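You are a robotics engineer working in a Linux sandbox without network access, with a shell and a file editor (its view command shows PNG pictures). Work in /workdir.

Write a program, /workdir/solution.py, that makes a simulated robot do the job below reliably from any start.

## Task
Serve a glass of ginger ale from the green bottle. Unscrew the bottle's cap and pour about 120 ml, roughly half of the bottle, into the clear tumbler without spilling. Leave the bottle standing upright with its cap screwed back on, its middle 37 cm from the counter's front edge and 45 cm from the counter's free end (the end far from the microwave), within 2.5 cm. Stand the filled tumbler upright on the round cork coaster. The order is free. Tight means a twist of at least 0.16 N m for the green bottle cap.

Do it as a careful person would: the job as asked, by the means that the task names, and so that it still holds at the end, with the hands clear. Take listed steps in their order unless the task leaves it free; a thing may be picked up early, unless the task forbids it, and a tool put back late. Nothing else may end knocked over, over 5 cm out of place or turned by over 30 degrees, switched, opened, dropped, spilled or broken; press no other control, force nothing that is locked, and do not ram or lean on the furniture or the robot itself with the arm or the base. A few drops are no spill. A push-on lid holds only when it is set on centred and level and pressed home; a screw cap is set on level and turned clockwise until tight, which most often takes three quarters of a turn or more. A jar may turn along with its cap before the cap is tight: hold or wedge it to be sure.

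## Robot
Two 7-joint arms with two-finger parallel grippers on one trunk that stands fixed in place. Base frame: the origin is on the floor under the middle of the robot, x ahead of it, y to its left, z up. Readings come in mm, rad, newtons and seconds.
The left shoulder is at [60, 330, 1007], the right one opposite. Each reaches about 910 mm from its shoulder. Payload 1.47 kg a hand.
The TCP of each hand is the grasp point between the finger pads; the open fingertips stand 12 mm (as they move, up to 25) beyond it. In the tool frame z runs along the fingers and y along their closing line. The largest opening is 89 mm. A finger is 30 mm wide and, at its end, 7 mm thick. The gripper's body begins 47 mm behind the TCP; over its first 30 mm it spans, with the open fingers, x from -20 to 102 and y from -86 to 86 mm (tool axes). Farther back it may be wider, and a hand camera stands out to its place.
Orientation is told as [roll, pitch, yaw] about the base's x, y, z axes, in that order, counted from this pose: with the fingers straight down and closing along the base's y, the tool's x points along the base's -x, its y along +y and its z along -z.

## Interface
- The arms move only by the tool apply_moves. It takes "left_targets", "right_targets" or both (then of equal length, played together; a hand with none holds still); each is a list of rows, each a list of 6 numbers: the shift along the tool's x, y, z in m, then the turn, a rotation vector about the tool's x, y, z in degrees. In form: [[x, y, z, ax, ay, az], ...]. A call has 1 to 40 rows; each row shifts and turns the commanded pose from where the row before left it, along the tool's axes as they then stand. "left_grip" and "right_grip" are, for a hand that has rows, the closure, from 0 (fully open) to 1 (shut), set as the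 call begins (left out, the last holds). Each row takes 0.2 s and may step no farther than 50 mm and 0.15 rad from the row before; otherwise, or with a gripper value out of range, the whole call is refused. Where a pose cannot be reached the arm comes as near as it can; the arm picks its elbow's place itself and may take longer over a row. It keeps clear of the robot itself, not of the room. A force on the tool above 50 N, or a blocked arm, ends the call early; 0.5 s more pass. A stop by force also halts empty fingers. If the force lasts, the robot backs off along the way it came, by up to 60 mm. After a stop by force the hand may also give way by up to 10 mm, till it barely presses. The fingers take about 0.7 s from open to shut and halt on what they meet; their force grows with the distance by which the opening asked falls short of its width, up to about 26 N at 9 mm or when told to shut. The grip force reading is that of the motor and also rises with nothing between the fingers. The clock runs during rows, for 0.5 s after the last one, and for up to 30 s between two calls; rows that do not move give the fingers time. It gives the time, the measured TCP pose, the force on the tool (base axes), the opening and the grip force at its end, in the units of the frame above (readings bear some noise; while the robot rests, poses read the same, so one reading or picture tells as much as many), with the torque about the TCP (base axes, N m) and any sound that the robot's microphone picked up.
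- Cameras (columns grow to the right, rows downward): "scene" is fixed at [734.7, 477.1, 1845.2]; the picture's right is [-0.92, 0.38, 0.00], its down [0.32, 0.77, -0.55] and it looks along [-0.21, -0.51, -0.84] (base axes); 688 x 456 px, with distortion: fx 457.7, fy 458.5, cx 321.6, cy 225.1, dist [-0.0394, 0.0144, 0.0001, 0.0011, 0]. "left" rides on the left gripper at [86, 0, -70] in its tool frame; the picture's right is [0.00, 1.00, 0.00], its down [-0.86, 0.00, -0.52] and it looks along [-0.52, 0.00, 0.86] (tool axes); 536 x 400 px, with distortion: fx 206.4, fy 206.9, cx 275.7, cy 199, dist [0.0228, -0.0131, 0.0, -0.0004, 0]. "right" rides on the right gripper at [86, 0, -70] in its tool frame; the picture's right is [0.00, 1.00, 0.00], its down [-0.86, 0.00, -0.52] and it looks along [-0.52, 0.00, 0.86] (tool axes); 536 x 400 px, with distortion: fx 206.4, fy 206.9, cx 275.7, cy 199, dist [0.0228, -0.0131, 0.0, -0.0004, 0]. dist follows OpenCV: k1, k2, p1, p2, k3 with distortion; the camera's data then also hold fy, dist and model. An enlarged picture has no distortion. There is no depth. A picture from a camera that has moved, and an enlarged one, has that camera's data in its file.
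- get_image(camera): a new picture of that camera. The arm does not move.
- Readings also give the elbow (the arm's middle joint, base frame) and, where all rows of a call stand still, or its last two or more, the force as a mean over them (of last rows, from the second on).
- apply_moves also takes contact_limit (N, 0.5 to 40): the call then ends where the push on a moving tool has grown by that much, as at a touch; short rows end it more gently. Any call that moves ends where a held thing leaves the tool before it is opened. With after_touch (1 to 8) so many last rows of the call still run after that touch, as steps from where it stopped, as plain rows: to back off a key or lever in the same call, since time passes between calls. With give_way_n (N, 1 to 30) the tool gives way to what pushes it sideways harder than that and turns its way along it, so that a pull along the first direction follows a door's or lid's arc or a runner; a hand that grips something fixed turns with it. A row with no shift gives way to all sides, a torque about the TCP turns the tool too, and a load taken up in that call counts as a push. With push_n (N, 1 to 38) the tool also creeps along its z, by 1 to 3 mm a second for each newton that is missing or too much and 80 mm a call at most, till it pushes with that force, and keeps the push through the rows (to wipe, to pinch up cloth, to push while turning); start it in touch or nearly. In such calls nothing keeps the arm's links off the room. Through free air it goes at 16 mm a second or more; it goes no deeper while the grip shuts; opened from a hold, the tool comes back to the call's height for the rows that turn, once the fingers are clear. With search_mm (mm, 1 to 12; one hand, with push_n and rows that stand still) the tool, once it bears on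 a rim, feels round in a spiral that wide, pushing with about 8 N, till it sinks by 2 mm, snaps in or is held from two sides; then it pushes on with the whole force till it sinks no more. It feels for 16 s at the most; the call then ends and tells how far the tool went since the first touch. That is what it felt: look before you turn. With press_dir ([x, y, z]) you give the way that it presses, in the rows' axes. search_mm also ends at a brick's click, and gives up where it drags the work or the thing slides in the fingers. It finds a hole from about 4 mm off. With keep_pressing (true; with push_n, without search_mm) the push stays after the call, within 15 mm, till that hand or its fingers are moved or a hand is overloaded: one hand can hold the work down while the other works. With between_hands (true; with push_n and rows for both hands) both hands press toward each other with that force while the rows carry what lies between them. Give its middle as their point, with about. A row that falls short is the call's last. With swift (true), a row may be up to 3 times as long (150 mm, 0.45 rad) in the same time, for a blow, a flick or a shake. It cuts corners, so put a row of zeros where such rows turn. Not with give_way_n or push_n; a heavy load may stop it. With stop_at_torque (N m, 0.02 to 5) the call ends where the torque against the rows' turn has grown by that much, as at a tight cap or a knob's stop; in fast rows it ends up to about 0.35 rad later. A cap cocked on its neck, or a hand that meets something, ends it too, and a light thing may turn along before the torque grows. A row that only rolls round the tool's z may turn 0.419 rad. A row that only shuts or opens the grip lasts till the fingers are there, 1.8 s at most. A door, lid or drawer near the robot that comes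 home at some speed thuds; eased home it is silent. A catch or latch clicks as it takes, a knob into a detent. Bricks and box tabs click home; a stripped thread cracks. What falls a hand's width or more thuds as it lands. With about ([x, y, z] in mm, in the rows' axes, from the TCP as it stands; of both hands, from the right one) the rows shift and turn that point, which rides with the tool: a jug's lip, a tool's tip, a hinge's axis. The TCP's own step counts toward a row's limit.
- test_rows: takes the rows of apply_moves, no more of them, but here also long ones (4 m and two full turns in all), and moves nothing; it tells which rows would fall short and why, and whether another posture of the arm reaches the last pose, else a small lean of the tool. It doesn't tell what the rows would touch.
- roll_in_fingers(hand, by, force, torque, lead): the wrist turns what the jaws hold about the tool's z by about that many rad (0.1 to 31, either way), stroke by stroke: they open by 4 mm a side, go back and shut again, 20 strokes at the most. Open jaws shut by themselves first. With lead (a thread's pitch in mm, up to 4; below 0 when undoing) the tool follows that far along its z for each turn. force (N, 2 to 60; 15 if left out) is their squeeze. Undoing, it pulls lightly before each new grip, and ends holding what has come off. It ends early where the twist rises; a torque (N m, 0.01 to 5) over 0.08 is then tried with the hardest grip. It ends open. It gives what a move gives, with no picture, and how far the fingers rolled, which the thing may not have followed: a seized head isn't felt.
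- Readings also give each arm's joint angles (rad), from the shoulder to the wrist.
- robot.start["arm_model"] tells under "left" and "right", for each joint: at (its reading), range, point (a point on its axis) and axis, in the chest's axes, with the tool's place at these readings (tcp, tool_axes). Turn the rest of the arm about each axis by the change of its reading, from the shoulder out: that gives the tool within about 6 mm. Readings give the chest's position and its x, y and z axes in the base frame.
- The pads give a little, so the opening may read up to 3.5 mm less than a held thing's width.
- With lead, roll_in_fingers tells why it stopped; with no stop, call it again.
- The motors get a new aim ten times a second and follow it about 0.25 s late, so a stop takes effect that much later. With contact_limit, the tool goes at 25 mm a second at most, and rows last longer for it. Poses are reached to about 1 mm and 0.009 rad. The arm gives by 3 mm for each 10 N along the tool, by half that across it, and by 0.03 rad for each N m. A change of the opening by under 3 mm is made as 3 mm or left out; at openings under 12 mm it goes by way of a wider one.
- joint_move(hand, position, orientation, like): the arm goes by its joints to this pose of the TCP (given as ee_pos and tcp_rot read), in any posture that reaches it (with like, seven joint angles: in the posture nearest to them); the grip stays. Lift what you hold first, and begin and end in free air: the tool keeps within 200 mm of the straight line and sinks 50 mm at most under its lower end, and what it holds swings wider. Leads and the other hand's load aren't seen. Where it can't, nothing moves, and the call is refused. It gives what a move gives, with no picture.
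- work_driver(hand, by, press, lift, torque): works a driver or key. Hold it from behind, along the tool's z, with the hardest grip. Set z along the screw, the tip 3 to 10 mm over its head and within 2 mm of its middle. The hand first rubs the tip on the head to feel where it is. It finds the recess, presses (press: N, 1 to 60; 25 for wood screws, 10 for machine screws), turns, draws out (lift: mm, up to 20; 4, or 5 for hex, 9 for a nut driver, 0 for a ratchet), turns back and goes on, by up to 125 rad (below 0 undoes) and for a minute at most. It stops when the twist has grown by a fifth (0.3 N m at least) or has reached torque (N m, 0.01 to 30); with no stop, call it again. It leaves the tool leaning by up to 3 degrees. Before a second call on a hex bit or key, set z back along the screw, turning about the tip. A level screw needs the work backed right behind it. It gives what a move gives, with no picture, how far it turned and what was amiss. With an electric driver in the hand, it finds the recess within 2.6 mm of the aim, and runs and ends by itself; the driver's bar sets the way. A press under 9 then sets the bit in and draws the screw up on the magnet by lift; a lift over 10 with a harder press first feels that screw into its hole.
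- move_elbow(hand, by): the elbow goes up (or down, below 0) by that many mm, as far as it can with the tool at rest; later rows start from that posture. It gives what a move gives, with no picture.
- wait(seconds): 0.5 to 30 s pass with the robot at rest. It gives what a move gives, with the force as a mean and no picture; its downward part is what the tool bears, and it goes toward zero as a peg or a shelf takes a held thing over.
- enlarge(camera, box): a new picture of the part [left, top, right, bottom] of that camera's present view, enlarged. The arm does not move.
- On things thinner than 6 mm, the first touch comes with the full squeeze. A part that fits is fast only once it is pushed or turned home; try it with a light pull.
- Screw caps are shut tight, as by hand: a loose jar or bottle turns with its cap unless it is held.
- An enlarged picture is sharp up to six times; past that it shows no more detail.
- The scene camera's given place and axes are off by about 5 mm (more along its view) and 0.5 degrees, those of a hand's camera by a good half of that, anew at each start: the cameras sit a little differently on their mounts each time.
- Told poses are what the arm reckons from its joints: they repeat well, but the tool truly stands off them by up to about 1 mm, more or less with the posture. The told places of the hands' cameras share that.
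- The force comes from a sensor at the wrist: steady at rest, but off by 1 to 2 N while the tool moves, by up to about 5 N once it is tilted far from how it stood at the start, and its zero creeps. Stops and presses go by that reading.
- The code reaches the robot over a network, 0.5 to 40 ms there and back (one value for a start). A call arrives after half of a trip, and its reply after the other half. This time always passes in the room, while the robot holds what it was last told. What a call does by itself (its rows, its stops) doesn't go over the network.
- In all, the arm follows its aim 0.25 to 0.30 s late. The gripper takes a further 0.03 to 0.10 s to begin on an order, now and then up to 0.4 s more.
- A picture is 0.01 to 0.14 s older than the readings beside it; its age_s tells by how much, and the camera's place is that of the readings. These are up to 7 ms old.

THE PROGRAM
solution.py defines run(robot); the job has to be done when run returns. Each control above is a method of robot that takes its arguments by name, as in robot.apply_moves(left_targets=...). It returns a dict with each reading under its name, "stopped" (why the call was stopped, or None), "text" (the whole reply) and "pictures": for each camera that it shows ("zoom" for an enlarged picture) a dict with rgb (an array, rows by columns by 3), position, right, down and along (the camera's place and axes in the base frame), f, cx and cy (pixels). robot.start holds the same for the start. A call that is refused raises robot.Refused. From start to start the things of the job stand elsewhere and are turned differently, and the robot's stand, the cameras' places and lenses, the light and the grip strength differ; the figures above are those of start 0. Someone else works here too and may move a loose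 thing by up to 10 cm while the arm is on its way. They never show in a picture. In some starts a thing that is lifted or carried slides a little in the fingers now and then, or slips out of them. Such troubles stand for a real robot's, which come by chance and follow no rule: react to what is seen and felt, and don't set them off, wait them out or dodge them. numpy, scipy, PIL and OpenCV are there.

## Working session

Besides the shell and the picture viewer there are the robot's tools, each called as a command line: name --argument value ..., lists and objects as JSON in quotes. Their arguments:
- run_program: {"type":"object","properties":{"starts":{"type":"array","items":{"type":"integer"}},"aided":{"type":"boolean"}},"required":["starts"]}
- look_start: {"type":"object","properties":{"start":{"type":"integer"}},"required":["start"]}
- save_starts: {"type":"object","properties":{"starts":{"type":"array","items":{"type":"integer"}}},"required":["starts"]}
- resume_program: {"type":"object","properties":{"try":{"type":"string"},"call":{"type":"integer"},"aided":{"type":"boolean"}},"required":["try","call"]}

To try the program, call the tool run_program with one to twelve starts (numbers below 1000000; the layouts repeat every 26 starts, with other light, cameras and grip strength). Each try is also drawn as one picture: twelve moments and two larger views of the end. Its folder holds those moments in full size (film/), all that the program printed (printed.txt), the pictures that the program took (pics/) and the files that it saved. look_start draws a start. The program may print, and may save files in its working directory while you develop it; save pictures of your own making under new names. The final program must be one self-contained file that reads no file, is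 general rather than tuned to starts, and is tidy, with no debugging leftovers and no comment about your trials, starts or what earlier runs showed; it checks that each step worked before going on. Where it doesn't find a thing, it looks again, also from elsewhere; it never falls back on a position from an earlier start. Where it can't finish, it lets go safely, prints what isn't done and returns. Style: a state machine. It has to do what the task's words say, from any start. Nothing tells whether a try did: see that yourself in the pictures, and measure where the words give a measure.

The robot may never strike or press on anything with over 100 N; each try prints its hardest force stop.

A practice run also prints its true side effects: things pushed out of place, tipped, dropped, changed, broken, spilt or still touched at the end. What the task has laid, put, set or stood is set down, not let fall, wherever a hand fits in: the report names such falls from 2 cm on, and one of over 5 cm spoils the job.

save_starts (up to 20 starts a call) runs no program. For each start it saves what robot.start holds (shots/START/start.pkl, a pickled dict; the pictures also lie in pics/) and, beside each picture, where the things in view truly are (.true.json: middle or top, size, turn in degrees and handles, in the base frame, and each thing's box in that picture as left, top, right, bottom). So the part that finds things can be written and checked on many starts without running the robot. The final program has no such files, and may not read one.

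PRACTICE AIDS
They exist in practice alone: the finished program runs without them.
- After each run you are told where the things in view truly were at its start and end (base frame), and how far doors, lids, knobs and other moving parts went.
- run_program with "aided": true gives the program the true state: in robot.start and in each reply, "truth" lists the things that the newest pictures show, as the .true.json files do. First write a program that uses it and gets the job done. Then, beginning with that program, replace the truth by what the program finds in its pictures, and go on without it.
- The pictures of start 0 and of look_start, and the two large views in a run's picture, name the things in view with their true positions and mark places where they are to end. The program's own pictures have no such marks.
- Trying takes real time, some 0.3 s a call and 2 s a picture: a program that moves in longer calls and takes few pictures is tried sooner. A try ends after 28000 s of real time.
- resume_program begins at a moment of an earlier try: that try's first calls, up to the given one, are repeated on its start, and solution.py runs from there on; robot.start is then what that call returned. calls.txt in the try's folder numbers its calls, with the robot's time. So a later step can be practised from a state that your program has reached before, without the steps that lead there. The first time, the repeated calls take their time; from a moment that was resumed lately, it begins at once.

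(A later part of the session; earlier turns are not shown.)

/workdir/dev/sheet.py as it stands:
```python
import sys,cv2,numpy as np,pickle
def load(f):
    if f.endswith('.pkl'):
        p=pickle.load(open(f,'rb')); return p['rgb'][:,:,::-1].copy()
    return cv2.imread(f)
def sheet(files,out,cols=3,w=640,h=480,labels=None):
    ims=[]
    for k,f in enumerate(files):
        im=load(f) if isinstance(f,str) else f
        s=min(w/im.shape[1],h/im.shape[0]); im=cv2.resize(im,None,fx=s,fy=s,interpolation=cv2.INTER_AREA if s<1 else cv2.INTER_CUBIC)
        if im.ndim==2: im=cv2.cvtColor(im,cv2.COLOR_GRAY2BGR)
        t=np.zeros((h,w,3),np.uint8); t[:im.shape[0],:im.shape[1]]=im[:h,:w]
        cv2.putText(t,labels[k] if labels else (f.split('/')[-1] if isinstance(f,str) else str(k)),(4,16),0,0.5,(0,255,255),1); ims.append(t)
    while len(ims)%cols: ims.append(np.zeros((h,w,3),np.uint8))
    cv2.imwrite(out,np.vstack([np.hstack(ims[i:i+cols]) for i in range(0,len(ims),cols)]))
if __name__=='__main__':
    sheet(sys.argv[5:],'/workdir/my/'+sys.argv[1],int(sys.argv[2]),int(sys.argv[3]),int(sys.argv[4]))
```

View /workdir/my/a.png

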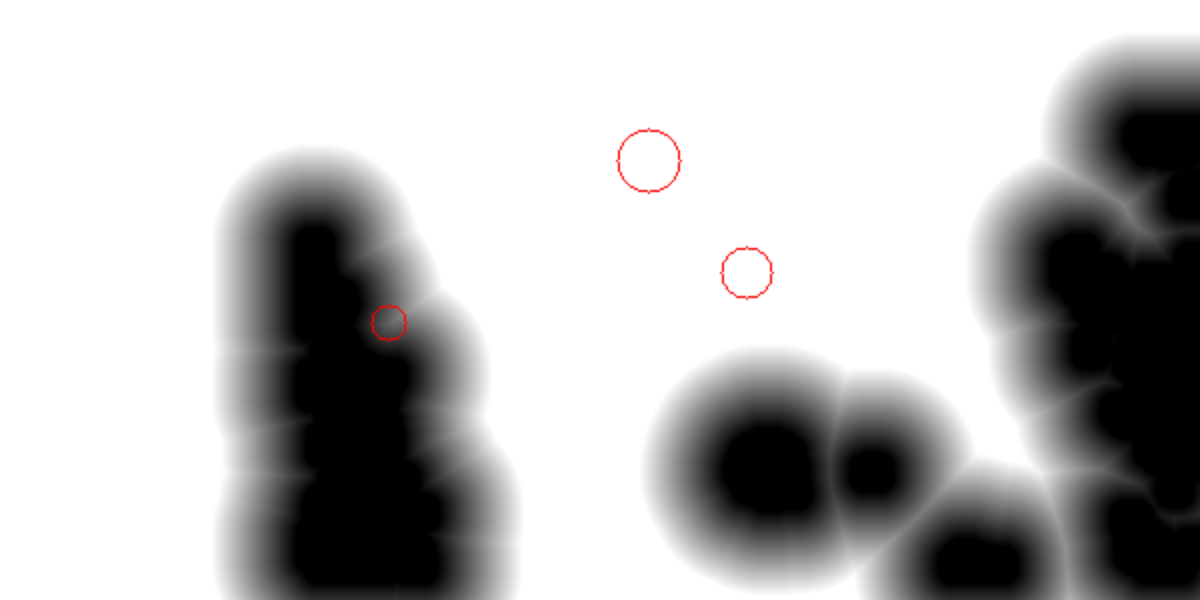

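```bash
cd /workdir/dev; ls; wc -l src/*.py; cat src/b_vision.py
```

```text
devlog.py
e1.py
e2.py
e3.py
e4.py
ed.py
ev.py
fitik.py
hand.py
lg.sh
lib0.py
load.py
mk.sh
mkres.py
prof.py
sheet.py
src
src_015
src_019
src_021
src_old
t_58.py
t_amt.py
t_ba.py
t_ball.py
t_bot.py
t_cal.py
t_cap.py
t_close.py
t_cor.py
t_cor2.py
t_dry.py
t_fill.py
t_flow.py
t_flow2.py
t_hand.py
t_hand2.py
t_l10.py
t_lev.py
t_lev2.py
t_lev3.py
t_lev4.py
t_lev5.py
t_links.py
t_lv.py
t_neck.py
t_plan.py
t_r.py
t_rest.py
t_rim.py
t_sil.py
t_tum.py
t_tum2.py
t_vis.py
t_wear.py
vs.py
ws.py
x1.py
x2.py
x3.py
x4.py
  114 src/a_head.py
  509 src/b_vision.py
  495 src/c_plan.py
  155 src/d_body.py
   76 src/d_gauge.py
  731 src/e_job.py
 2080 total


# ---------------------------------------------------------------------------- vision

class View:
    """A picture with its camera.  `mount` corrects the told place: 3 shifts, 3 turns."""

    def __init__(self, camera, picture, mount, solids=()):
        self.camera, self.mount = camera, mount
        self.rgb = np.asarray(picture["rgb"], np.uint8)
        self.focal = np.array([picture["f"], picture.get("fy") or picture["f"]])
        self.middle = np.array([picture["cx"], picture["cy"]])
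        self.dist = np.array(picture["dist"] if picture.get("dist") is not None else [0.0] * 5)
        self.told_place = np.array(picture["position"], float)
        axes = np.column_stack([picture["right"], picture["down"], picture["along"]])
        self.told_axes = Rotation.from_matrix(axes).as_matrix()
        self.mask(solids)

    def mask(self, solids):
        """Notes for each pixel how far the view is free of these convex clouds of points."""
        self.free = np.full(self.rgb.shape[:2], 1e5, np.float32)
        solids = [solid[self.rays(solid)[:, 2] > 8] for solid in solids]
        solids = [(self.rays(solid)[:, 2].min(), solid) for solid in solids if len(solid) > 2]
        for depth, solid in sorted(solids, key=lambda pair: -pair[0]):
            hull = cv2.convexHull(np.clip(self.project(solid), -9999, 9999).astype(np.int32))
            cv2.fillConvexPoly(self.free, hull, float(depth))

    def without(self, solid):
        """The same view, with one more solid taken to be in the way."""
        other = copy.copy(self)
        other.mask([solid])
        other.free = np.minimum(other.free, self.free)
        return other

    def pose(self, mount=None):
        mount = self.mount if mount is None else mount
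        return self.told_place + self.told_axes @ mount[:3], self.told_axes @ turn(mount[3:])

    @property
    def place(self):
        return self.pose()[0]

    def rays(self, points):
        """The points in the camera's own axes."""
        place, axes = self.pose()
        return (points - place) @ axes

    def project(self, points):
        local = self.rays(points)
        z = np.maximum(local[..., 2], 1e-3)
        x, y = local[..., 0] / z, local[..., 1] / z
        k1, k2, p1, p2, k3 = self.dist
        r2 = np.minimum(x * x + y * y, 3.0)
        gain = 1 + r2 * (k1 + r2 * (k2 + r2 * k3))
        bent = np.stack([x * gain + 2 * p1 * x * y + p2 * (r2 + 2 * x * x),
                         y * gain + 2 * p2 * x * y + p1 * (r2 + 2 * y * y)], -1)
        return np.where(local[..., 2:] > 1, bent * self.focal + self.middle, -1e4)

    def sample(self, image, points):
        """The image's values where the points show, and whether they are in clear view."""
        pixels = np.clip(self.project(points), -1e4, 1e4).astype(np.float32)
        grid = pixels.reshape(-1, pixels.shape[-2], 2)
        values = cv2.remap(image, grid, None, cv2.INTER_LINEAR, borderMode=cv2.BORDER_REPLICATE)
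        shape = pixels.shape[:-1]
        free = cv2.remap(self.free, grid, None, cv2.INTER_NEAREST).reshape(shape)
        return values.reshape(shape + image.shape[2:]), free > np.abs(self.rays(points)[..., 2])

    def shows(self, points):
        """The share of the points that are in clear view."""
        return self.sample(self.free, np.atleast_2d(points))[1].mean()

    def pixel_mm(self, point):
        return max(self.rays(point)[2], 1.0) / self.focal[0]

    def grey(self):
        return np.log(self.rgb.astype(np.float32).mean(2) + 12)

    def green(self):
        """1 on green things, 0 on the rest."""
        r, g, b = np.moveaxis(self.rgb.astype(np.float32), 2, 0)
        return np.clip(((g - np.maximum(r, b)) / (g + 20) - 0.05) / 0.2, 0, 1)

    def glow(self):
        """How bright a green it is: the cap and its ring stand out from the clear plastic."""
        r, g, b = np.moveaxis(self.rgb.astype(np.float32), 2, 0)
        return np.maximum(g - np.maximum(r, b), 0) / 60

    def cork(self):
        """1 on cork, 0 on the counter."""
        r, g, b = np.moveaxis(blur(self.rgb.astype(np.float32), 0.8), 2, 0)
        return np.clip((np.minimum(2 * (g - b), 2 * r - g - b) / (r + 40) - 0.15) / 0.2, 0, 1)


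def plan_grid(low, high, step, z):
    """Points of a level grid: x grows with the row, y with the column."""
    x, y = np.meshgrid(np.arange(low[0], high[0], step), np.arange(low[1], high[1], step),
                       indexing="ij")
    return np.stack([x, y, np.full_like(x, z)], -1).astype(np.float32)


def blur(image, sigma):
    return cv2.GaussianBlur(np.asarray(image, np.float32), (0, 0), sigma)


def peak_offset(a, b, c):
    """Where the parabola through three values at -1, 0 and 1 has its top."""
    return 0.5 * (a - c) / min(a - 2 * b + c, -1e-9)


def top_of(score):
    return np.unravel_index(np.argmax(score), score.shape)


def peaks_of(score, count):
    peaks = np.argwhere(score == ndimage.maximum_filter(score, 15))
    return peaks[np.argsort(-score[tuple(peaks.T)])[:count]]


SURVEY_LOW, SURVEY_HIGH = np.array([200.0, -1000.0]), np.array([1100.0, 800.0])
MAP_STEP = 3.0


def texture_maps(views, z, step):
    """The views laid flat on the level z, with only their fine texture left."""
    grid = plan_grid(SURVEY_LOW, SURVEY_HIGH, step, z)
    maps = []
    for view in views:
        flat, seen = view.sample(blur(view.grey, 0.6), grid)
        maps.append((blur(flat, 1.6 / step) - blur(flat, 7.0 / step), seen))
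    return grid, maps


def calibrate(views, mounts):
    """Fits the cameras' mounts and the counter's height so that its texture agrees in all views."""
    step, half, reach, level = 2.0, 14, 10, COUNTER_HEIGHT
    names = sorted(mounts)
    prior = np.concatenate([[3.5, 3.5, 8.0] + [0.006] * 3 if name == "scene" else
                            [2.0, 2.0, 4.0] + [0.0035] * 3 for name in names] + [[0.5]])
    grid, maps = texture_maps(views, level, step)
    edge = half + reach
    whole = [ndimage.minimum_filter(seen, 2 * half + 9, mode="constant") for _, seen in maps]
    ends = [[] for _ in views]
    count = 0
    for a, b in itertools.combinations(range(len(views)), 2):
        for i, j in np.argwhere((whole[a] & whole[b])[edge:-edge:26, edge:-edge:26]) * 26 + edge:
            fit = cv2.matchTemplate(maps[b][0][i - edge:i + edge + 1, j - edge:j + edge + 1],
                                    maps[a][0][i - half:i + half + 1, j - half:j + half + 1],
                                    cv2.TM_CCOEFF_NORMED)
            u, v = top_of(fit)
            if fit[u, v] > 0.7 and 0 < min(u, v) and max(u, v) < 2 * reach:
                shift = np.array([u - reach + peak_offset(*fit[u - 1:u + 2, v]),
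                                  v - reach + peak_offset(*fit[u, v - 1:v + 2]), 0.0])
                ends[a].append((count, 1, *grid[i, j]))
                ends[b].append((count, -1, *(grid[i, j] + step * shift)))
                count += 1
    if count < 60:
        raise Trouble("the counter's top does not show well enough in the pictures")
    sights = [(view, e[:, 0].astype(int), e[:, 1:2], view.rays(e[:, 2:]))
              for view, e in zip(views, map(np.array, ends)) if len(e)]

    def misfit(scaled):
        x = scaled * prior
        gaps = np.zeros((count, 2))
        for view, index, sign, rays in sights:
            k = 6 * names.index(view.camera)
            place, axes = view.pose(x[k:k + 6])
            along = rays @ axes.T
            gaps[index] += sign * (place + along * (level + x[-1] - place[2]) / along[:, 2:])[:, :2]
        gaps /= (1 + (gaps ** 2).sum(1, keepdims=True) / 1.5 ** 2) ** 0.25
        return np.concatenate([gaps.ravel() / 2.5, scaled])

    found = least_squares(misfit, np.zeros(len(prior)), max_nfev=12).x * prior
    for k, name in enumerate(names):
        mounts[name][:] = found[6 * k:6 * k + 6]
    return level + found[-1]


def bare_top(views, z):
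    """For each view, how well another one bears out its texture on the level z (-1: unseen)."""
    grid, maps = texture_maps(views, z, MAP_STEP)
    flats = [np.tanh(flat / 0.06) for flat, _ in maps]
    window = 8.0 / MAP_STEP
    power = [np.sqrt(blur(flat * flat, window)) + 0.02 for flat in flats]
    seen = [ndimage.minimum_filter(shown, 7) for _, shown in maps]
    agreement = np.full((len(views),) + grid.shape[:2], -1.0, np.float32)
    for a, b in itertools.combinations(range(len(views)), 2):
        if norm(views[a].place - views[b].place) > 120:
            match = blur(flats[a] * flats[b], window) / (power[a] * power[b])
            match = np.where(seen[a] & seen[b], np.maximum(match, 0), -1)
            agreement[[a, b]] = np.maximum(agreement[[a, b]], match)
    return grid, agreement


def find_clutter(views, grid, agreement, corner):
    """The spots of the counter where something stands in front of its top in all views."""
    on_top = ((grid[..., :2] > corner[:2] + 8).all(-1)
              & (grid[..., 0] < corner[0] + COUNTER_DEPTH - 10))
    hidden, count = 0.3, 0.3
    for view, agrees in zip(views, agreement):
        eye = view.place
        for h in (5.0, 30.0, 55.0, 80.0):
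            behind = eye + (grid + h * UP - eye) * (eye[2] - corner[2]) / (eye[2] - corner[2] - h)
            cells = np.moveaxis((behind[..., :2] - SURVEY_LOW) / MAP_STEP, -1, 0)
            value = ndimage.map_coordinates(np.where(on_top, agrees, -1), cells, order=0, cval=-1)
            hidden, count = hidden + ((value >= 0) & (value < 0.68)), count + (value >= 0)
    return ndimage.binary_opening((hidden > 0.72 * count) & on_top, np.ones((5, 5)))


def find_edge(views, near, across, length):
    """How far the counter's edge lies across from a point near its corner.

    On lines that run along the edge, the views show the same speckles only where these lines
    lie on the counter's top.  Straight edges of other things leave no speckles on such lines.
    """
    offsets, along = np.arange(-60.0, 110.0), np.abs(np.cross(UP, across))
    band = near + offsets[:, None, None] * across + np.arange(60.0, length, 2.0)[:, None] * along
    speckles, count = [], 0
    for view in views:
        grey, seen = view.sample(view.grey, band)
        fine, coarse = (ndimage.gaussian_filter1d(grey, sigma, 1) for sigma in (0.8, 4))
        seen = ndimage.minimum_filter(seen, (5, 15))
        speckles.append(np.tanh((fine - coarse) / 0.06) * seen)
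        count = count + seen
    power = np.square(speckles).sum(0)
    alike = (np.sum(speckles, 0) ** 2 - power).sum(1) / ((count - 1) * power + 1e-3).sum(1)
    edge = np.argmin(np.cumsum(alike - 0.3))
    if not 8 < edge < len(offsets) - 20:
        raise Trouble("an edge of the counter does not show")
    return offsets[edge]


def find_corner(views, grid, agreement):
    """The corner between the counter's front edge and its free end."""
    best = agreement.max(0)[grid[:, 0, 0] < 850]
    votes = np.where(best >= 0, np.clip(best - 0.5, -0.2, 0.2), 0)
    corner = grid[top_of(votes[::-1, ::-1].cumsum(0).cumsum(1)[::-1, ::-1])].astype(float)
    for across, length in zip(np.eye(3), (1000.0, 550.0)):
        corner += find_edge(views, corner, across, length) * across
    return corner


def best_offset(score, reach, finest, axes=np.eye(3)[:2]):
    """The shift along these axes that scores best, sought from coarse to fine, and its score."""
    found, count = np.zeros(3), 21 if len(axes) < 3 else 11
    while True:
        ticks = np.linspace(-reach, reach, count)
        shifts = found + np.array(list(itertools.product(ticks, repeat=len(axes)))) @ axes
        step = ticks[1] - ticks[0]
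        scores = score(shifts, step)
        found = shifts[np.argmax(scores)]
        if step <= finest:
            return found, scores.max()
        reach, count = 1.5 * step, 9


def edge_score(views, channel, outline, foot, slack=0.5):
    """Scores shifts of a thing by the step of a channel across its outline in the views.

    outline(eye) gives points and outward normals for an eye that stands so from the foot,
    true to within slack.
    """
    parts = [(view, *outline(view.place - foot)) for view in views]

    def score(shifts, step):
        total, count = 0.0, 0.0
        for view, points, normals in parts:
            pixel = view.pixel_mm(foot + points.mean(0))
            width = max(step, 1.2 * pixel, slack)
            image = blur(getattr(view, channel), max(0.5, 0.6 * width / pixel))
            places = foot + shifts[:, None] + points
            inner, seen = view.sample(image, places - width * normals)
            outer, also = view.sample(image, places + width * normals)
            weight = (seen & also)[len(shifts) // 2] / (1 + pixel)
            total, count = total + (inner - outer) @ weight, count + weight.sum()
        return total / max(count, 5.0)
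    return score


def disc_outline(radius, height):
    return lambda eye: (circle(radius) + height * UP, circle(1.0))


def ring_outline(eye):
    """The near side of the ring round the open neck; its far side shows only through the neck."""
    angles = np.linspace(-100, 100, 41)
    out = heading(bearing(eye) + angles)
    return RING_R * out + np.where(np.abs(angles) > 85, RING_TOP, RING_LOW)[:, None] * UP, out


def silhouette(eye, parts):
    """The outline of a thing that is made up of convex clouds of points."""
    along = unit(parts[0].mean(0) - eye)
    right = unit(np.cross(along, UP + 1e-3 * heading(30.0)))
    plane = np.array([right, np.cross(along, right)])

    def flat(points):
        return (1000 * (points - eye) @ plane.T / ((points - eye) @ along)[:, None]).astype(np.float32)

    hulls = [cloud[cv2.convexHull(flat(cloud), returnPoints=False)[:, 0]] for cloud in parts]
    points, normals = [], []
    for corners in hulls:
        loop = np.vstack([corners, corners[:1]])
        way = np.concatenate([[0], np.cumsum(norm(np.diff(loop, axis=0)))])
        rim = np.column_stack([np.interp(np.arange(0, way[-1], 2.0), way, v) for v in loop.T])
        out = unit(np.cross(np.roll(rim, -1, 0) - np.roll(rim, 1, 0), rim - eye))
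        others = [flat(other) for other in hulls if other is not corners]
        keep = [all(cv2.pointPolygonTest(other, spot.tolist(), False) < 0 for other in others)
                for spot in flat(rim + 2 * out)]
        points.append(rim[keep])
        normals.append(out[keep])
    return np.vstack(points), np.vstack(normals)


def lathed(profile):
    return np.vstack([circle(r) + h * UP for h, r in profile])


def bottle_outline(eye, capped=True, lowest=-1.0):
    """The bottle's silhouette from a height up."""
    points, normals = silhouette(eye, [lathed(BOTTLE_BODY),
                                       lathed(BOTTLE_CAP if capped else BOTTLE_NECK)])
    return points[points[:, 2] > lowest], normals[points[:, 2] > lowest]


def cap_middle(axis):
    """Where the middle of the loose cap is from its foot, when its top faces along axis."""
    return (CAP_R + (CAP_H / 2 - CAP_R) * np.abs(axis[..., 2:])) * UP


def on_cap(axis, points):
    """Points given round the cap's middle with z towards its top, as they lie from its foot."""
    across = heading(bearing(axis) + 90)
    return cap_middle(axis) + points @ np.array([np.cross(across, axis), across, axis])


def cap_outline(eye, axis):
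    return silhouette(eye, [on_cap(axis, lathed([(h, CAP_R + 0.4) for h in (-CAP_H / 2, CAP_H / 2)]))])


def rim_score(views, foot):
    """Scores shifts of the tumbler by the thin dark line of its rim, with the same on both sides."""
    rim = foot + TUMBLER_H * UP + circle(RIM_R, 72)

    def score(shifts, step):
        total, count = 0.0, 0.0
        for view in views:
            pixel = view.pixel_mm(rim.mean(0))
            across = unit(np.cross(np.cross(UP, circle(1.0, 72)), rim - view.place))
            across *= max(2.3, 1.6 * pixel, 1.3 * step)
            image = blur(view.grey, max(0.4, 0.5 * step / pixel, 0.5 / pixel))
            (inner, _), (line, seen), (outer, _) = (
                view.sample(image, rim + shifts[:, None] + k * across) for k in (-1, 0, 1))
            dip = 0.25 * np.minimum(inner, outer) + 0.375 * (inner + outer) - line
            cork = [view.sample(view.cork, rim + shifts[:, None] + k * across)[0] for k in (-2, 2)]
            alike = (np.abs(cork[0] - cork[1]) < 0.4) * np.exp(-((inner - outer) / 0.4) ** 2)
            weight = seen * alike / (0.5 + pixel)
            total, count = total + (np.tanh(dip / 0.15) * weight).sum(1), count + weight.sum(1)
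        return total / (count + 12.0)
    return score


def vote(views, grid, channel):
    """The mean of a channel over the views that show each spot, and how many do."""
    samples = [view.sample(getattr(view, channel), grid) for view in views]
    count = sum(seen.astype(np.float32) for _, seen in samples)
    return sum(values * seen for values, seen in samples) / (count + 0.2)


def spot_bottle(views, low, high, z):
    """The likeliest feet for the bottle within these bounds, some way apart."""
    grid, feet = plan_grid(low, high, 3.0, z), []
    score = sum(blur(vote(views, grid + h * UP, "green"), 3.0) ** 2 * (1 if 0 < h < CAP_TOP else -0.5)
                for h in (-50, 8, 20, 85, 100, 125, 145, 180))
    while len(feet) < 4 and score.max() > 0:
        feet.append(grid[top_of(score)].astype(float))
        score[norm(grid - feet[-1]) < 50] = 0
    return feet or [at((low + high) / 2, z)]


def spot_coaster(views, low, high, z):
    grid = plan_grid(low - 90, high + 90, 3.0, z + COASTER_H)
    away = norm(plan_grid((-69, -69), (70, 70), 3.0, 0.0))
    inside, around = away < COASTER_R - 3, (away > COASTER_R + 4) & (away < COASTER_R + 19)
    kernel = inside / inside.sum() - around / around.sum()
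    score = cv2.filter2D(vote(views, grid, "cork"), -1, kernel)[30:-30, 30:-30]
    return [grid[30:-30, 30:-30][top_of(score)] - COASTER_H * UP]


def spot_cap(views, low, high, z):
    """The likeliest feet for the loose cap: small patches of green."""
    grid = plan_grid(low - 30, high + 30, 2.0, z + 11)
    green = vote(views, grid, "green")
    score = (blur(green, 5.0) - blur(green, 15.0))[15:-15, 15:-15]
    return [grid[i + 15, j + 15] - 11 * UP for i, j in peaks_of(score, 3)]


def spot_tumbler(views, low, high, z):
    """The likeliest feet for the tumbler: where thin dark lines run round a circle."""
    step, rim = 1.5, 32
    grid = plan_grid(low - rim * step, high + rim * step, step, z + TUMBLER_H)
    lines, count = np.zeros((4,) + grid.shape[:2], np.float32), 0.0
    for view in views:
        flat, seen = view.sample(view.grey, grid)
        weight = ndimage.minimum_filter(seen, 5) / (0.5 + view.rays(grid)[..., 2].clip(100)
                                                    / view.focal[0]).astype(np.float32)
        for k, (di, dj) in enumerate(((2, 0), (2, 2), (0, 2), (-2, 2))):
            one, other = np.roll(flat, (di, dj), (0, 1)), np.roll(flat, (-di, -dj), (0, 1))
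            lines[k] += weight * np.tanh(((one + other) / 2 - flat) / 0.1)
        count = count + weight
    offsets = plan_grid((-rim * step,) * 2, (rim * step + 1,) * 2, step, 0.0)
    ring = np.exp(-0.5 * ((norm(offsets) - RIM_R) / 1.2) ** 2)
    octant = np.round(np.arctan2(offsets[..., 1], offsets[..., 0]) / (np.pi / 4)) % 4
    score = sum(cv2.filter2D(lines[k] / np.sqrt(count + 0.3), -1, ring * (octant == k))
                for k in range(4))[rim:-rim, rim:-rim]
    return [grid[i + rim, j + rim] - TUMBLER_H * UP for i, j in peaks_of(score, 3)]


def fit_cap(views, foot, step):
    """The cap's foot, score and axis, trying it flat and on its side at bearings a step apart."""
    fits = []
    for axis in [UP, *heading(np.arange(0.0, 180.0, step))]:
        score = edge_score(views, "green", functools.partial(cap_outline, axis=axis), foot, 1.0)
        fits.append((*best_offset(score, 18, 0.3), axis))
    shift, score, axis = max(fits, key=lambda fit: fit[1])
    return foot + shift, score, axis


def find_thing(name, views, low, high, z, capped=True):
    """Likely feet of a thing between two corners on the level z, the best first.

    Each comes with a score, which is 1 or more where the thing plainly shows.
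    """
    if name == "cap":
        fits = [(foot, fit[0] - foot, fit[1], 0.5) for foot in spot_cap(views, low, high, z)
                for fit in [fit_cap(views, foot, 30.0)]]
    elif name == "bottle":
        outline = functools.partial(bottle_outline, capped=capped)
        fits = [(foot, *best_offset(edge_score(views, "green", outline, foot, 1.5), 40, 0.3), 0.35)
                for foot in spot_bottle(views, low, high, z)]
    elif name == "coaster":
        outline = disc_outline(COASTER_R, COASTER_H / 2)
        fits = [(foot, *best_offset(edge_score(views, "cork", outline, foot), 10, 0.3), 0.2)
                for foot in spot_coaster(views, low, high, z)]
    else:
        fits = [(foot, *best_offset(rim_score(views, foot), 5, 0.3), 0.3)
                for foot in spot_tumbler(views, low, high, z) + [at((low + high) / 2, z)]]
    return sorted(((foot + shift, score / enough) for foot, shift, score, enough in fits),
                  key=lambda fit: -fit[1])


def liquid_level(view, foot):
    """The height of the drink in the standing bottle, if it shows over the label; else None.

    The level is a line round the wall where it gets lighter at once, not by degrees as in a
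    reflection.  The label's top, where it gets darker, serves as the mark to measure from.
    """
    step, angles = 0.25, np.linspace(-50, 50, 61)
    heights = np.arange(LABEL_TOP - 14, LABEL_TOP + 42, step)[:, None, None]
    around = heading(bearing(view.place - foot) + angles)
    wall = foot + heights * UP + np.interp(heights, *BOTTLE_BODY.T) * around
    grey = ndimage.uniform_filter(view.sample(blur(view.grey, 0.8), wall)[0], (2, 5))
    under, rise, over = grey[4:-8] - grey[:-12], grey[7:-5] - grey[4:-8], grey[12:] - grey[7:-5]
    sharp = rise - 2 * np.maximum(under, 0) - 2 * np.maximum(over, 0)
    rows, lighter, darker = np.arange(16, len(rise) - 16)[:, None], -np.inf, np.inf
    for slope, bow in itertools.product(np.arange(-4, 5), np.arange(-8, 9, 2)):
        curve = slope * np.sin(np.radians(angles)) + bow * (1 - np.cos(np.radians(angles)))
        line = rows + np.round(curve).astype(int)
        lighter = np.maximum(lighter, np.percentile(np.take_along_axis(sharp, line, 0), 25, 1))
        darker = np.minimum(darker, np.percentile(np.take_along_axis(rise, line, 0), 80, 1))
    label = np.argmin(darker[:64])
    level = label + 12 + np.argmax(lighter[label + 12:])
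    plain = darker[label] < -0.2 and lighter[level] > 0.025
    return LABEL_TOP + step * (level - label) if plain else None


def neck_shift(view, foot):
    """How far the open bottle's neck shows off its place, for a near eye, and the fit's score."""
    view.green = cv2.morphologyEx(view.green, cv2.MORPH_CLOSE, np.ones((15, 15)))
    outline = functools.partial(bottle_outline, capped=False, lowest=95.0)
    scale, shift = np.diag([0.4, 1.0, 1.0]), np.zeros(3)
    for reach, axes in ((36, scale[::2]), (6, scale)):
        score = edge_score([view], "green", outline, foot + shift, 1.0)
        more, best = best_offset(score, reach, 0.4, axes)
        shift = shift + more
    return shift, best


def hollowness(view, foot, axis):
    """How much darker this end of the cap is just inside its wall than on it."""
    wall, inside = (view.sample(blur(view.grey, 1.0), foot + on_cap(axis, circle(r) + CAP_H / 2 * UP))[0]
                    for r in (CAP_R - 1.3, CAP_R - 3.7))
    return np.percentile(wall - inside, 30)


def cap_attitude(view, foot, guess):
    """The loose cap's foot and the way its top faces, from a near picture.

    Where neither of its ends faces the eye, the guess tells which is the top.
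    """
    foot, _, axis = fit_cap([view], foot, 5.0)
    facing = unit(view.place - foot) @ axis
    if abs(facing) < 0.3:
        return foot, axis if axis @ guess >= 0 else -axis
    axis = axis * np.sign(facing)
    return foot, -axis if hollowness(view, foot, axis) > 0.14 else axis
```

```bash
cd /workdir/dev; cat t_cor.py; echo ------; cat t_58.py; echo ------; cat devlog.py; echo; awk '/\[[a-z]|!!!!/' /tmp/d2.txt | head -30; wc -l /tmp/d2.txt; ps aux | grep python | head
```

```text
from load import *
G=build('abcd'); globals().update(G)
import re
from sheet import sheet
def views_of(run):
    V=[]
    for n in (3,4,6,7,9,10): V.append(masked(G,run,n))
    for c in ('left','right','scene'):
        d=pickle.load(open(f'/workdir/runs/{run}/v000_{c}.pkl','rb'))
        v=View(c,{**d['picture'],'rgb':cv2.imdecode(d['png'],1)[:,:,::-1]},d['mount'])
        b=Body.__new__(Body); b.now=s=d['state']; b.arms={h:Arm(s['arm_model'][h],s['chest position'],s['chest axes']) for h in HANDS}
        v.mask(b.solids(c)); V.append(v)
    mounts={c:np.zeros(6) for c in ('left','right','scene')}
    for v in V: v.mount=mounts[v.camera]
    return V,mounts
if __name__=='__main__':
    run=sys.argv[1]; V,mounts=views_of(run); top=calibrate(V,mounts)
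    grid,ag=bare_top(V,top); print(top,find_corner(V,grid,ag),truth(int(run.split('start')[1]))['corner'])
    g=plan_grid((200,-500),(560,800),1.5,top); ims=[]
    for v in V:
        im,seen=v.sample(v.rgb,g); im[~seen]//=5; ims.append(im[:,:,::-1].copy())
    b=(np.clip(ag.max(0),0,1)*255).astype(np.uint8)[:120,167:]; ims.append(cv2.cvtColor(cv2.resize(b,ims[0].shape[1::-1]),cv2.COLOR_GRAY2BGR))
    cv2.imwrite('/workdir/my/a.png',np.vstack([np.hstack(ims[i:i+2]) for i in range(0,10,2)]))
------
from t_rest import *
from t_plan import sh
P,w=job('021_start58',int(sorted(glob.glob('../runs/021_start58/job*'))[-1][-7:-4])); print(w.feet,w.corner)
sv=P.serving(w); print(sh(sv),sv.station)
im=np.clip(w.to_clutter*2,0,255).astype(np.uint8); im=cv2.cvtColor(im,cv2.COLOR_GRAY2BGR)
for k,f in w.feet.items(): c=((f[:2]-SURVEY_LOW)/3).astype(int); cv2.circle(im,(int(c[1]),int(c[0])),int((50 if k=='coaster' else SIZES[k][0])/3),(0,0,255))
cv2.imwrite('../my/a.png',cv2.resize(im,None,fx=2,fy=2))
t=time.time(); print(sh(P.transfer(w,'bottle',sv.station,GRIPS['bottle'])),time.time()-t)
------


# ---- dev logging
import pickle as _pk, traceback as _tb
np.set_printoptions(precision=2, suppress=True, linewidth=200)
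_L = open('log.txt', 'w'); _N = [0]; _TR = {}; _T0 = time.time(); _pr = print
def print(*a):
    _pr(*a, file=_L); _L.flush()
def say(*a):
    print(*a); _pr(*a)
_call = Body.call
def _c(self, control, **kw):
    t = time.time(); _N[0] += 1
    self.now = {k: v for k, v in self.now.items() if 'mean force' not in k and k != 'truth'}
    brief = {k: (len(v) if k.endswith('targets') else (np.round(v, 2).tolist() if isinstance(v, (list, float)) else v)) for k, v in kw.items() if k not in ('position', 'orientation')}
    try: r = _call(self, control, **kw)
    except Trouble as e:
        print('#%d' % _N[0], control, brief, 'REFUSED', e); raise
    hs = [h for h in HANDS if h+'_targets' in kw or kw.get('hand') == h] or (list(HANDS) if control == 'wait' else [])
    extra = [l for l in r['text'].split('\n') if not l.startswith(('left_', 'right_', 'chest', 'clock', 'truth')) and l.strip() and 'picture' not in l[:40]]
    print('#%d t=%.1f (%.0fs)' % (_N[0], r['clock'], time.time()-t), control, brief, *['| %s p%s w%.1f F%s T%s q%s' % (h[0], r[h+'_ee_pos'], r[h+'_width'], r.get(h+'_mean force', r[h+'_ft_force']), r[h+'_ft_torque'], np.round(r[h+'_joint angles'], 2).tolist()) for h in hs], 'STOP %s' % r['stopped'] if r['stopped'] else '', [e[:260] for e in extra] if extra and control not in ('enlarge', 'get_image') else '')
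    for th in r.get('truth') or []:
        if any(w in th['name'] for w in ('green', 'tumbler', 'coaster')) and 'centre' in th:
            c = np.array(th['centre'])
            if th['name'] not in _TR or norm(c-_TR[th['name']]) > 1.2: print('      truth', th['name'], c, {k: v for k, v in th.items() if k not in ('name', 'centre', 'box', 'size', 'turn')} or '')
            _TR[th['name']] = c
    return r
Body.call = _c
_view = Body.view
def _v(self, camera, picture):
    v = _view(self, camera, picture)
    d = {k: x for k, x in picture.items() if k != 'rgb'}
    _pk.dump(dict(camera=camera, picture=d, png=cv2.imencode('.jpg', v.rgb[:, :, ::-1], [1, 97])[1], mount=v.mount.copy(), clear=cv2.imencode('.png', np.clip(v.free/8, 0, 255).astype(np.uint8))[1], truth=dict(_TR), state={k: x for k, x in self.now.items() if k not in ('pictures', 'text')}), open('v%03d_%s.pkl' % (_N[0], camera), 'wb'))
    return v
Body.view = _v
_ft = find_thing
def find_thing(name, views, *a):
    r = _ft(name, views, *a); print('      find', name, len(views), [(f.round(1).tolist(), round(float(s), 2)) for f, s in r]); return r
_ns = neck_shift
def neck_shift(*a):
    r = _ns(*a); print('      neck_shift', r); return r
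_ll = liquid_level
def liquid_level(*a):
    r = _ll(*a); print('      level', r); return r
_ca = cap_attitude
def cap_attitude(view, foot, guess):
    r = _ca(view, foot, guess); print('      attitude', r, 'hollow %.3f' % hollowness(view, r[0], r[1]*np.sign(unit(view.place-foot) @ r[1]))); return r
_gw = Gauge.weigh
def _w(self, c, n):
    _gw(self, c, n); print('      weigh tilt %.1f N %.2f poured %.1f V0 %.1f full_at %.1f' % (self.tilt, n, self.poured, self.mean(self.first), self.full_at()))
Gauge.weigh = _w
_on = Job.over_neck
def _o(self, *a):
    global best_offset
    bo = best_offset
    def spy(*x):
        r = bo(*x); print('      neck', r[0], round(float(r[1]), 2)); return r
    best_offset = spy
    try: r = _on(self, *a)
    finally: best_offset = bo
    print('      neck at', r); return r
Job.over_neck = _o
_rg = Job.regrip
def _r(self, hand):
    print('  -- regrip'); _rg(self, hand)
Job.regrip = _r
def _wrap(n):
    f = getattr(Job, n)
    def g(self):
        print('=====', n)
        def plain(v):
            if isinstance(v, World): return ('W', {k: x for k, x in vars(v).items()})
            if isinstance(v, Gauge): return ('U', dict(vars(v)))
            if isinstance(v, CapWay): return ('V', None)
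            if isinstance(v, Hold): return ('H', [plain(x) for x in v])
            if isinstance(v, Grip): return ('G', tuple(v))
            if isinstance(v, Leg): return ('L', tuple(v))
            if isinstance(v, list): return ('Q', [plain(x) for x in v])
            if isinstance(v, types.SimpleNamespace): return ('S', {k: plain(x) for k, x in vars(v).items()})
            if isinstance(v, dict): return ('D', {k: plain(x) for k, x in v.items()})
            if isinstance(v, tuple): return ('T', [plain(x) for x in v])
            return ('V', v)
        if n in ('hold', 'uncap', 'pour', 'put_back', 'recap', 'transfer', 'recover', 'right_cap'):
            _pk.dump((n, {k: plain(v) for k, v in vars(self).items() if k not in ('body', 'planner')}, self.body.mounts, {c: (v.rgb.shape, v.focal, v.middle, v.dist, v.told_place, v.told_axes) for c, v in self.body.first_views.items()}, self.body.first_poses), open('job%03d.pkl' % _N[0], 'wb'))
        try: r = f(self)
        except Trouble as e:
            print('  !! #%d' % _N[0], n, 'TROUBLE', e); raise
        if n in ('decide', 'prepare'): print('   errand', self.errand, '\n   serving', self.serving, '\n   resting', self.resting and (self.resting.spot, self.resting.way[1].place, self.resting.cost))
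        if n == 'survey': print('   corner', self.world.corner, self.body.mounts)
        if n == 'pour': say('poured %.1f level %s V0 %.1f' % (self.gauge.poured, self.gauge.level, self.gauge.mean(self.gauge.first)))
        if n in STOP_AFTER: return None
        return r
    g.__name__ = n; setattr(Job, n, g)
STOP_AFTER = ()
for _n in ('survey', 'decide', 'prepare', 'right_cap', 'transfer', 'hold', 'uncap', 'pour', 'put_back', 'recap', 'inspect', 'recover', 'give_up'): _wrap(_n)
RESUME = None
def restore(robot):
    import base64, zlib
    snap, st, call = _pk.loads(zlib.decompress(base64.b85decode(RESUME))); _N[0] = call
    n, state, mounts = _pk.loads(snap)[:3]
    st['pictures'] = {c: {**p, 'rgb': np.zeros(p['rgb'], np.uint8)} for c, p in st['pictures'].items()}
    j = Job(types.SimpleNamespace(start=st)); j.body.robot = robot
    j.body.now = {**st, **robot.start}
    for c in mounts: j.body.mounts[c][:] = mounts[c]
    def back(p):
        k, v = p
        if k == 'W':
            w = World.__new__(World); vars(w).update(v); return w
        if k == 'U':
            w = Gauge(); vars(w).update(v); return w
        if k == 'H': return Hold(*[back(x) for x in v])
        if k == 'G': return Grip(*v)
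        if k == 'L': return Leg(*v)
        if k == 'Q': return [back(x) for x in v]
        if k == 'S': return types.SimpleNamespace(**{a: back(x) for a, x in v.items()})
        if k == 'D': return {a: back(x) for a, x in v.items()}
        if k == 'T': return tuple(back(x) for x in v)
        return v
    vars(j).update({k: back(v) for k, v in state.items()})
    j.body.call('wait', seconds=0.5)
    return j, n
def experiment(j, n):
    j.survey = getattr(j, n); j.run()
def run(robot):
    if RESUME: j, n = restore(robot)
    else:
        j = Job(robot)
        _pk.dump({**robot.start, 'pictures': {c: {**p, 'rgb': p['rgb'].shape} for c, p in robot.start['pictures'].items()}}, open('start.pkl', 'wb'))
    try: experiment(j, n) if RESUME else j.run()
    except Exception: print(_tb.format_exc()); say(_tb.format_exc()[-200:])
    _pr('end t=%.0f real=%.0f calls=%d setbacks=%d' % (j.body.now['clock'], time.time()-_T0, _N[0], j.setbacks), list(j.left_undone()))

3 5 Tl1 *b[961, -245] [there is no way to fetch the bottle] [there is no way to fetch the bottle] [there is no way to fetch the bottle] !!!! {'bottle': [961.0, -245.0, 925.0], 'tumbler': [523.0, 178.0, 931.0], 'coaster': [525.0, 177.0, 925.0]} 90s
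49 /tmp/d2.txt
agent     8250  0.0  0.0   4320  2676 ?        S    17:12   0:00 grep python
```

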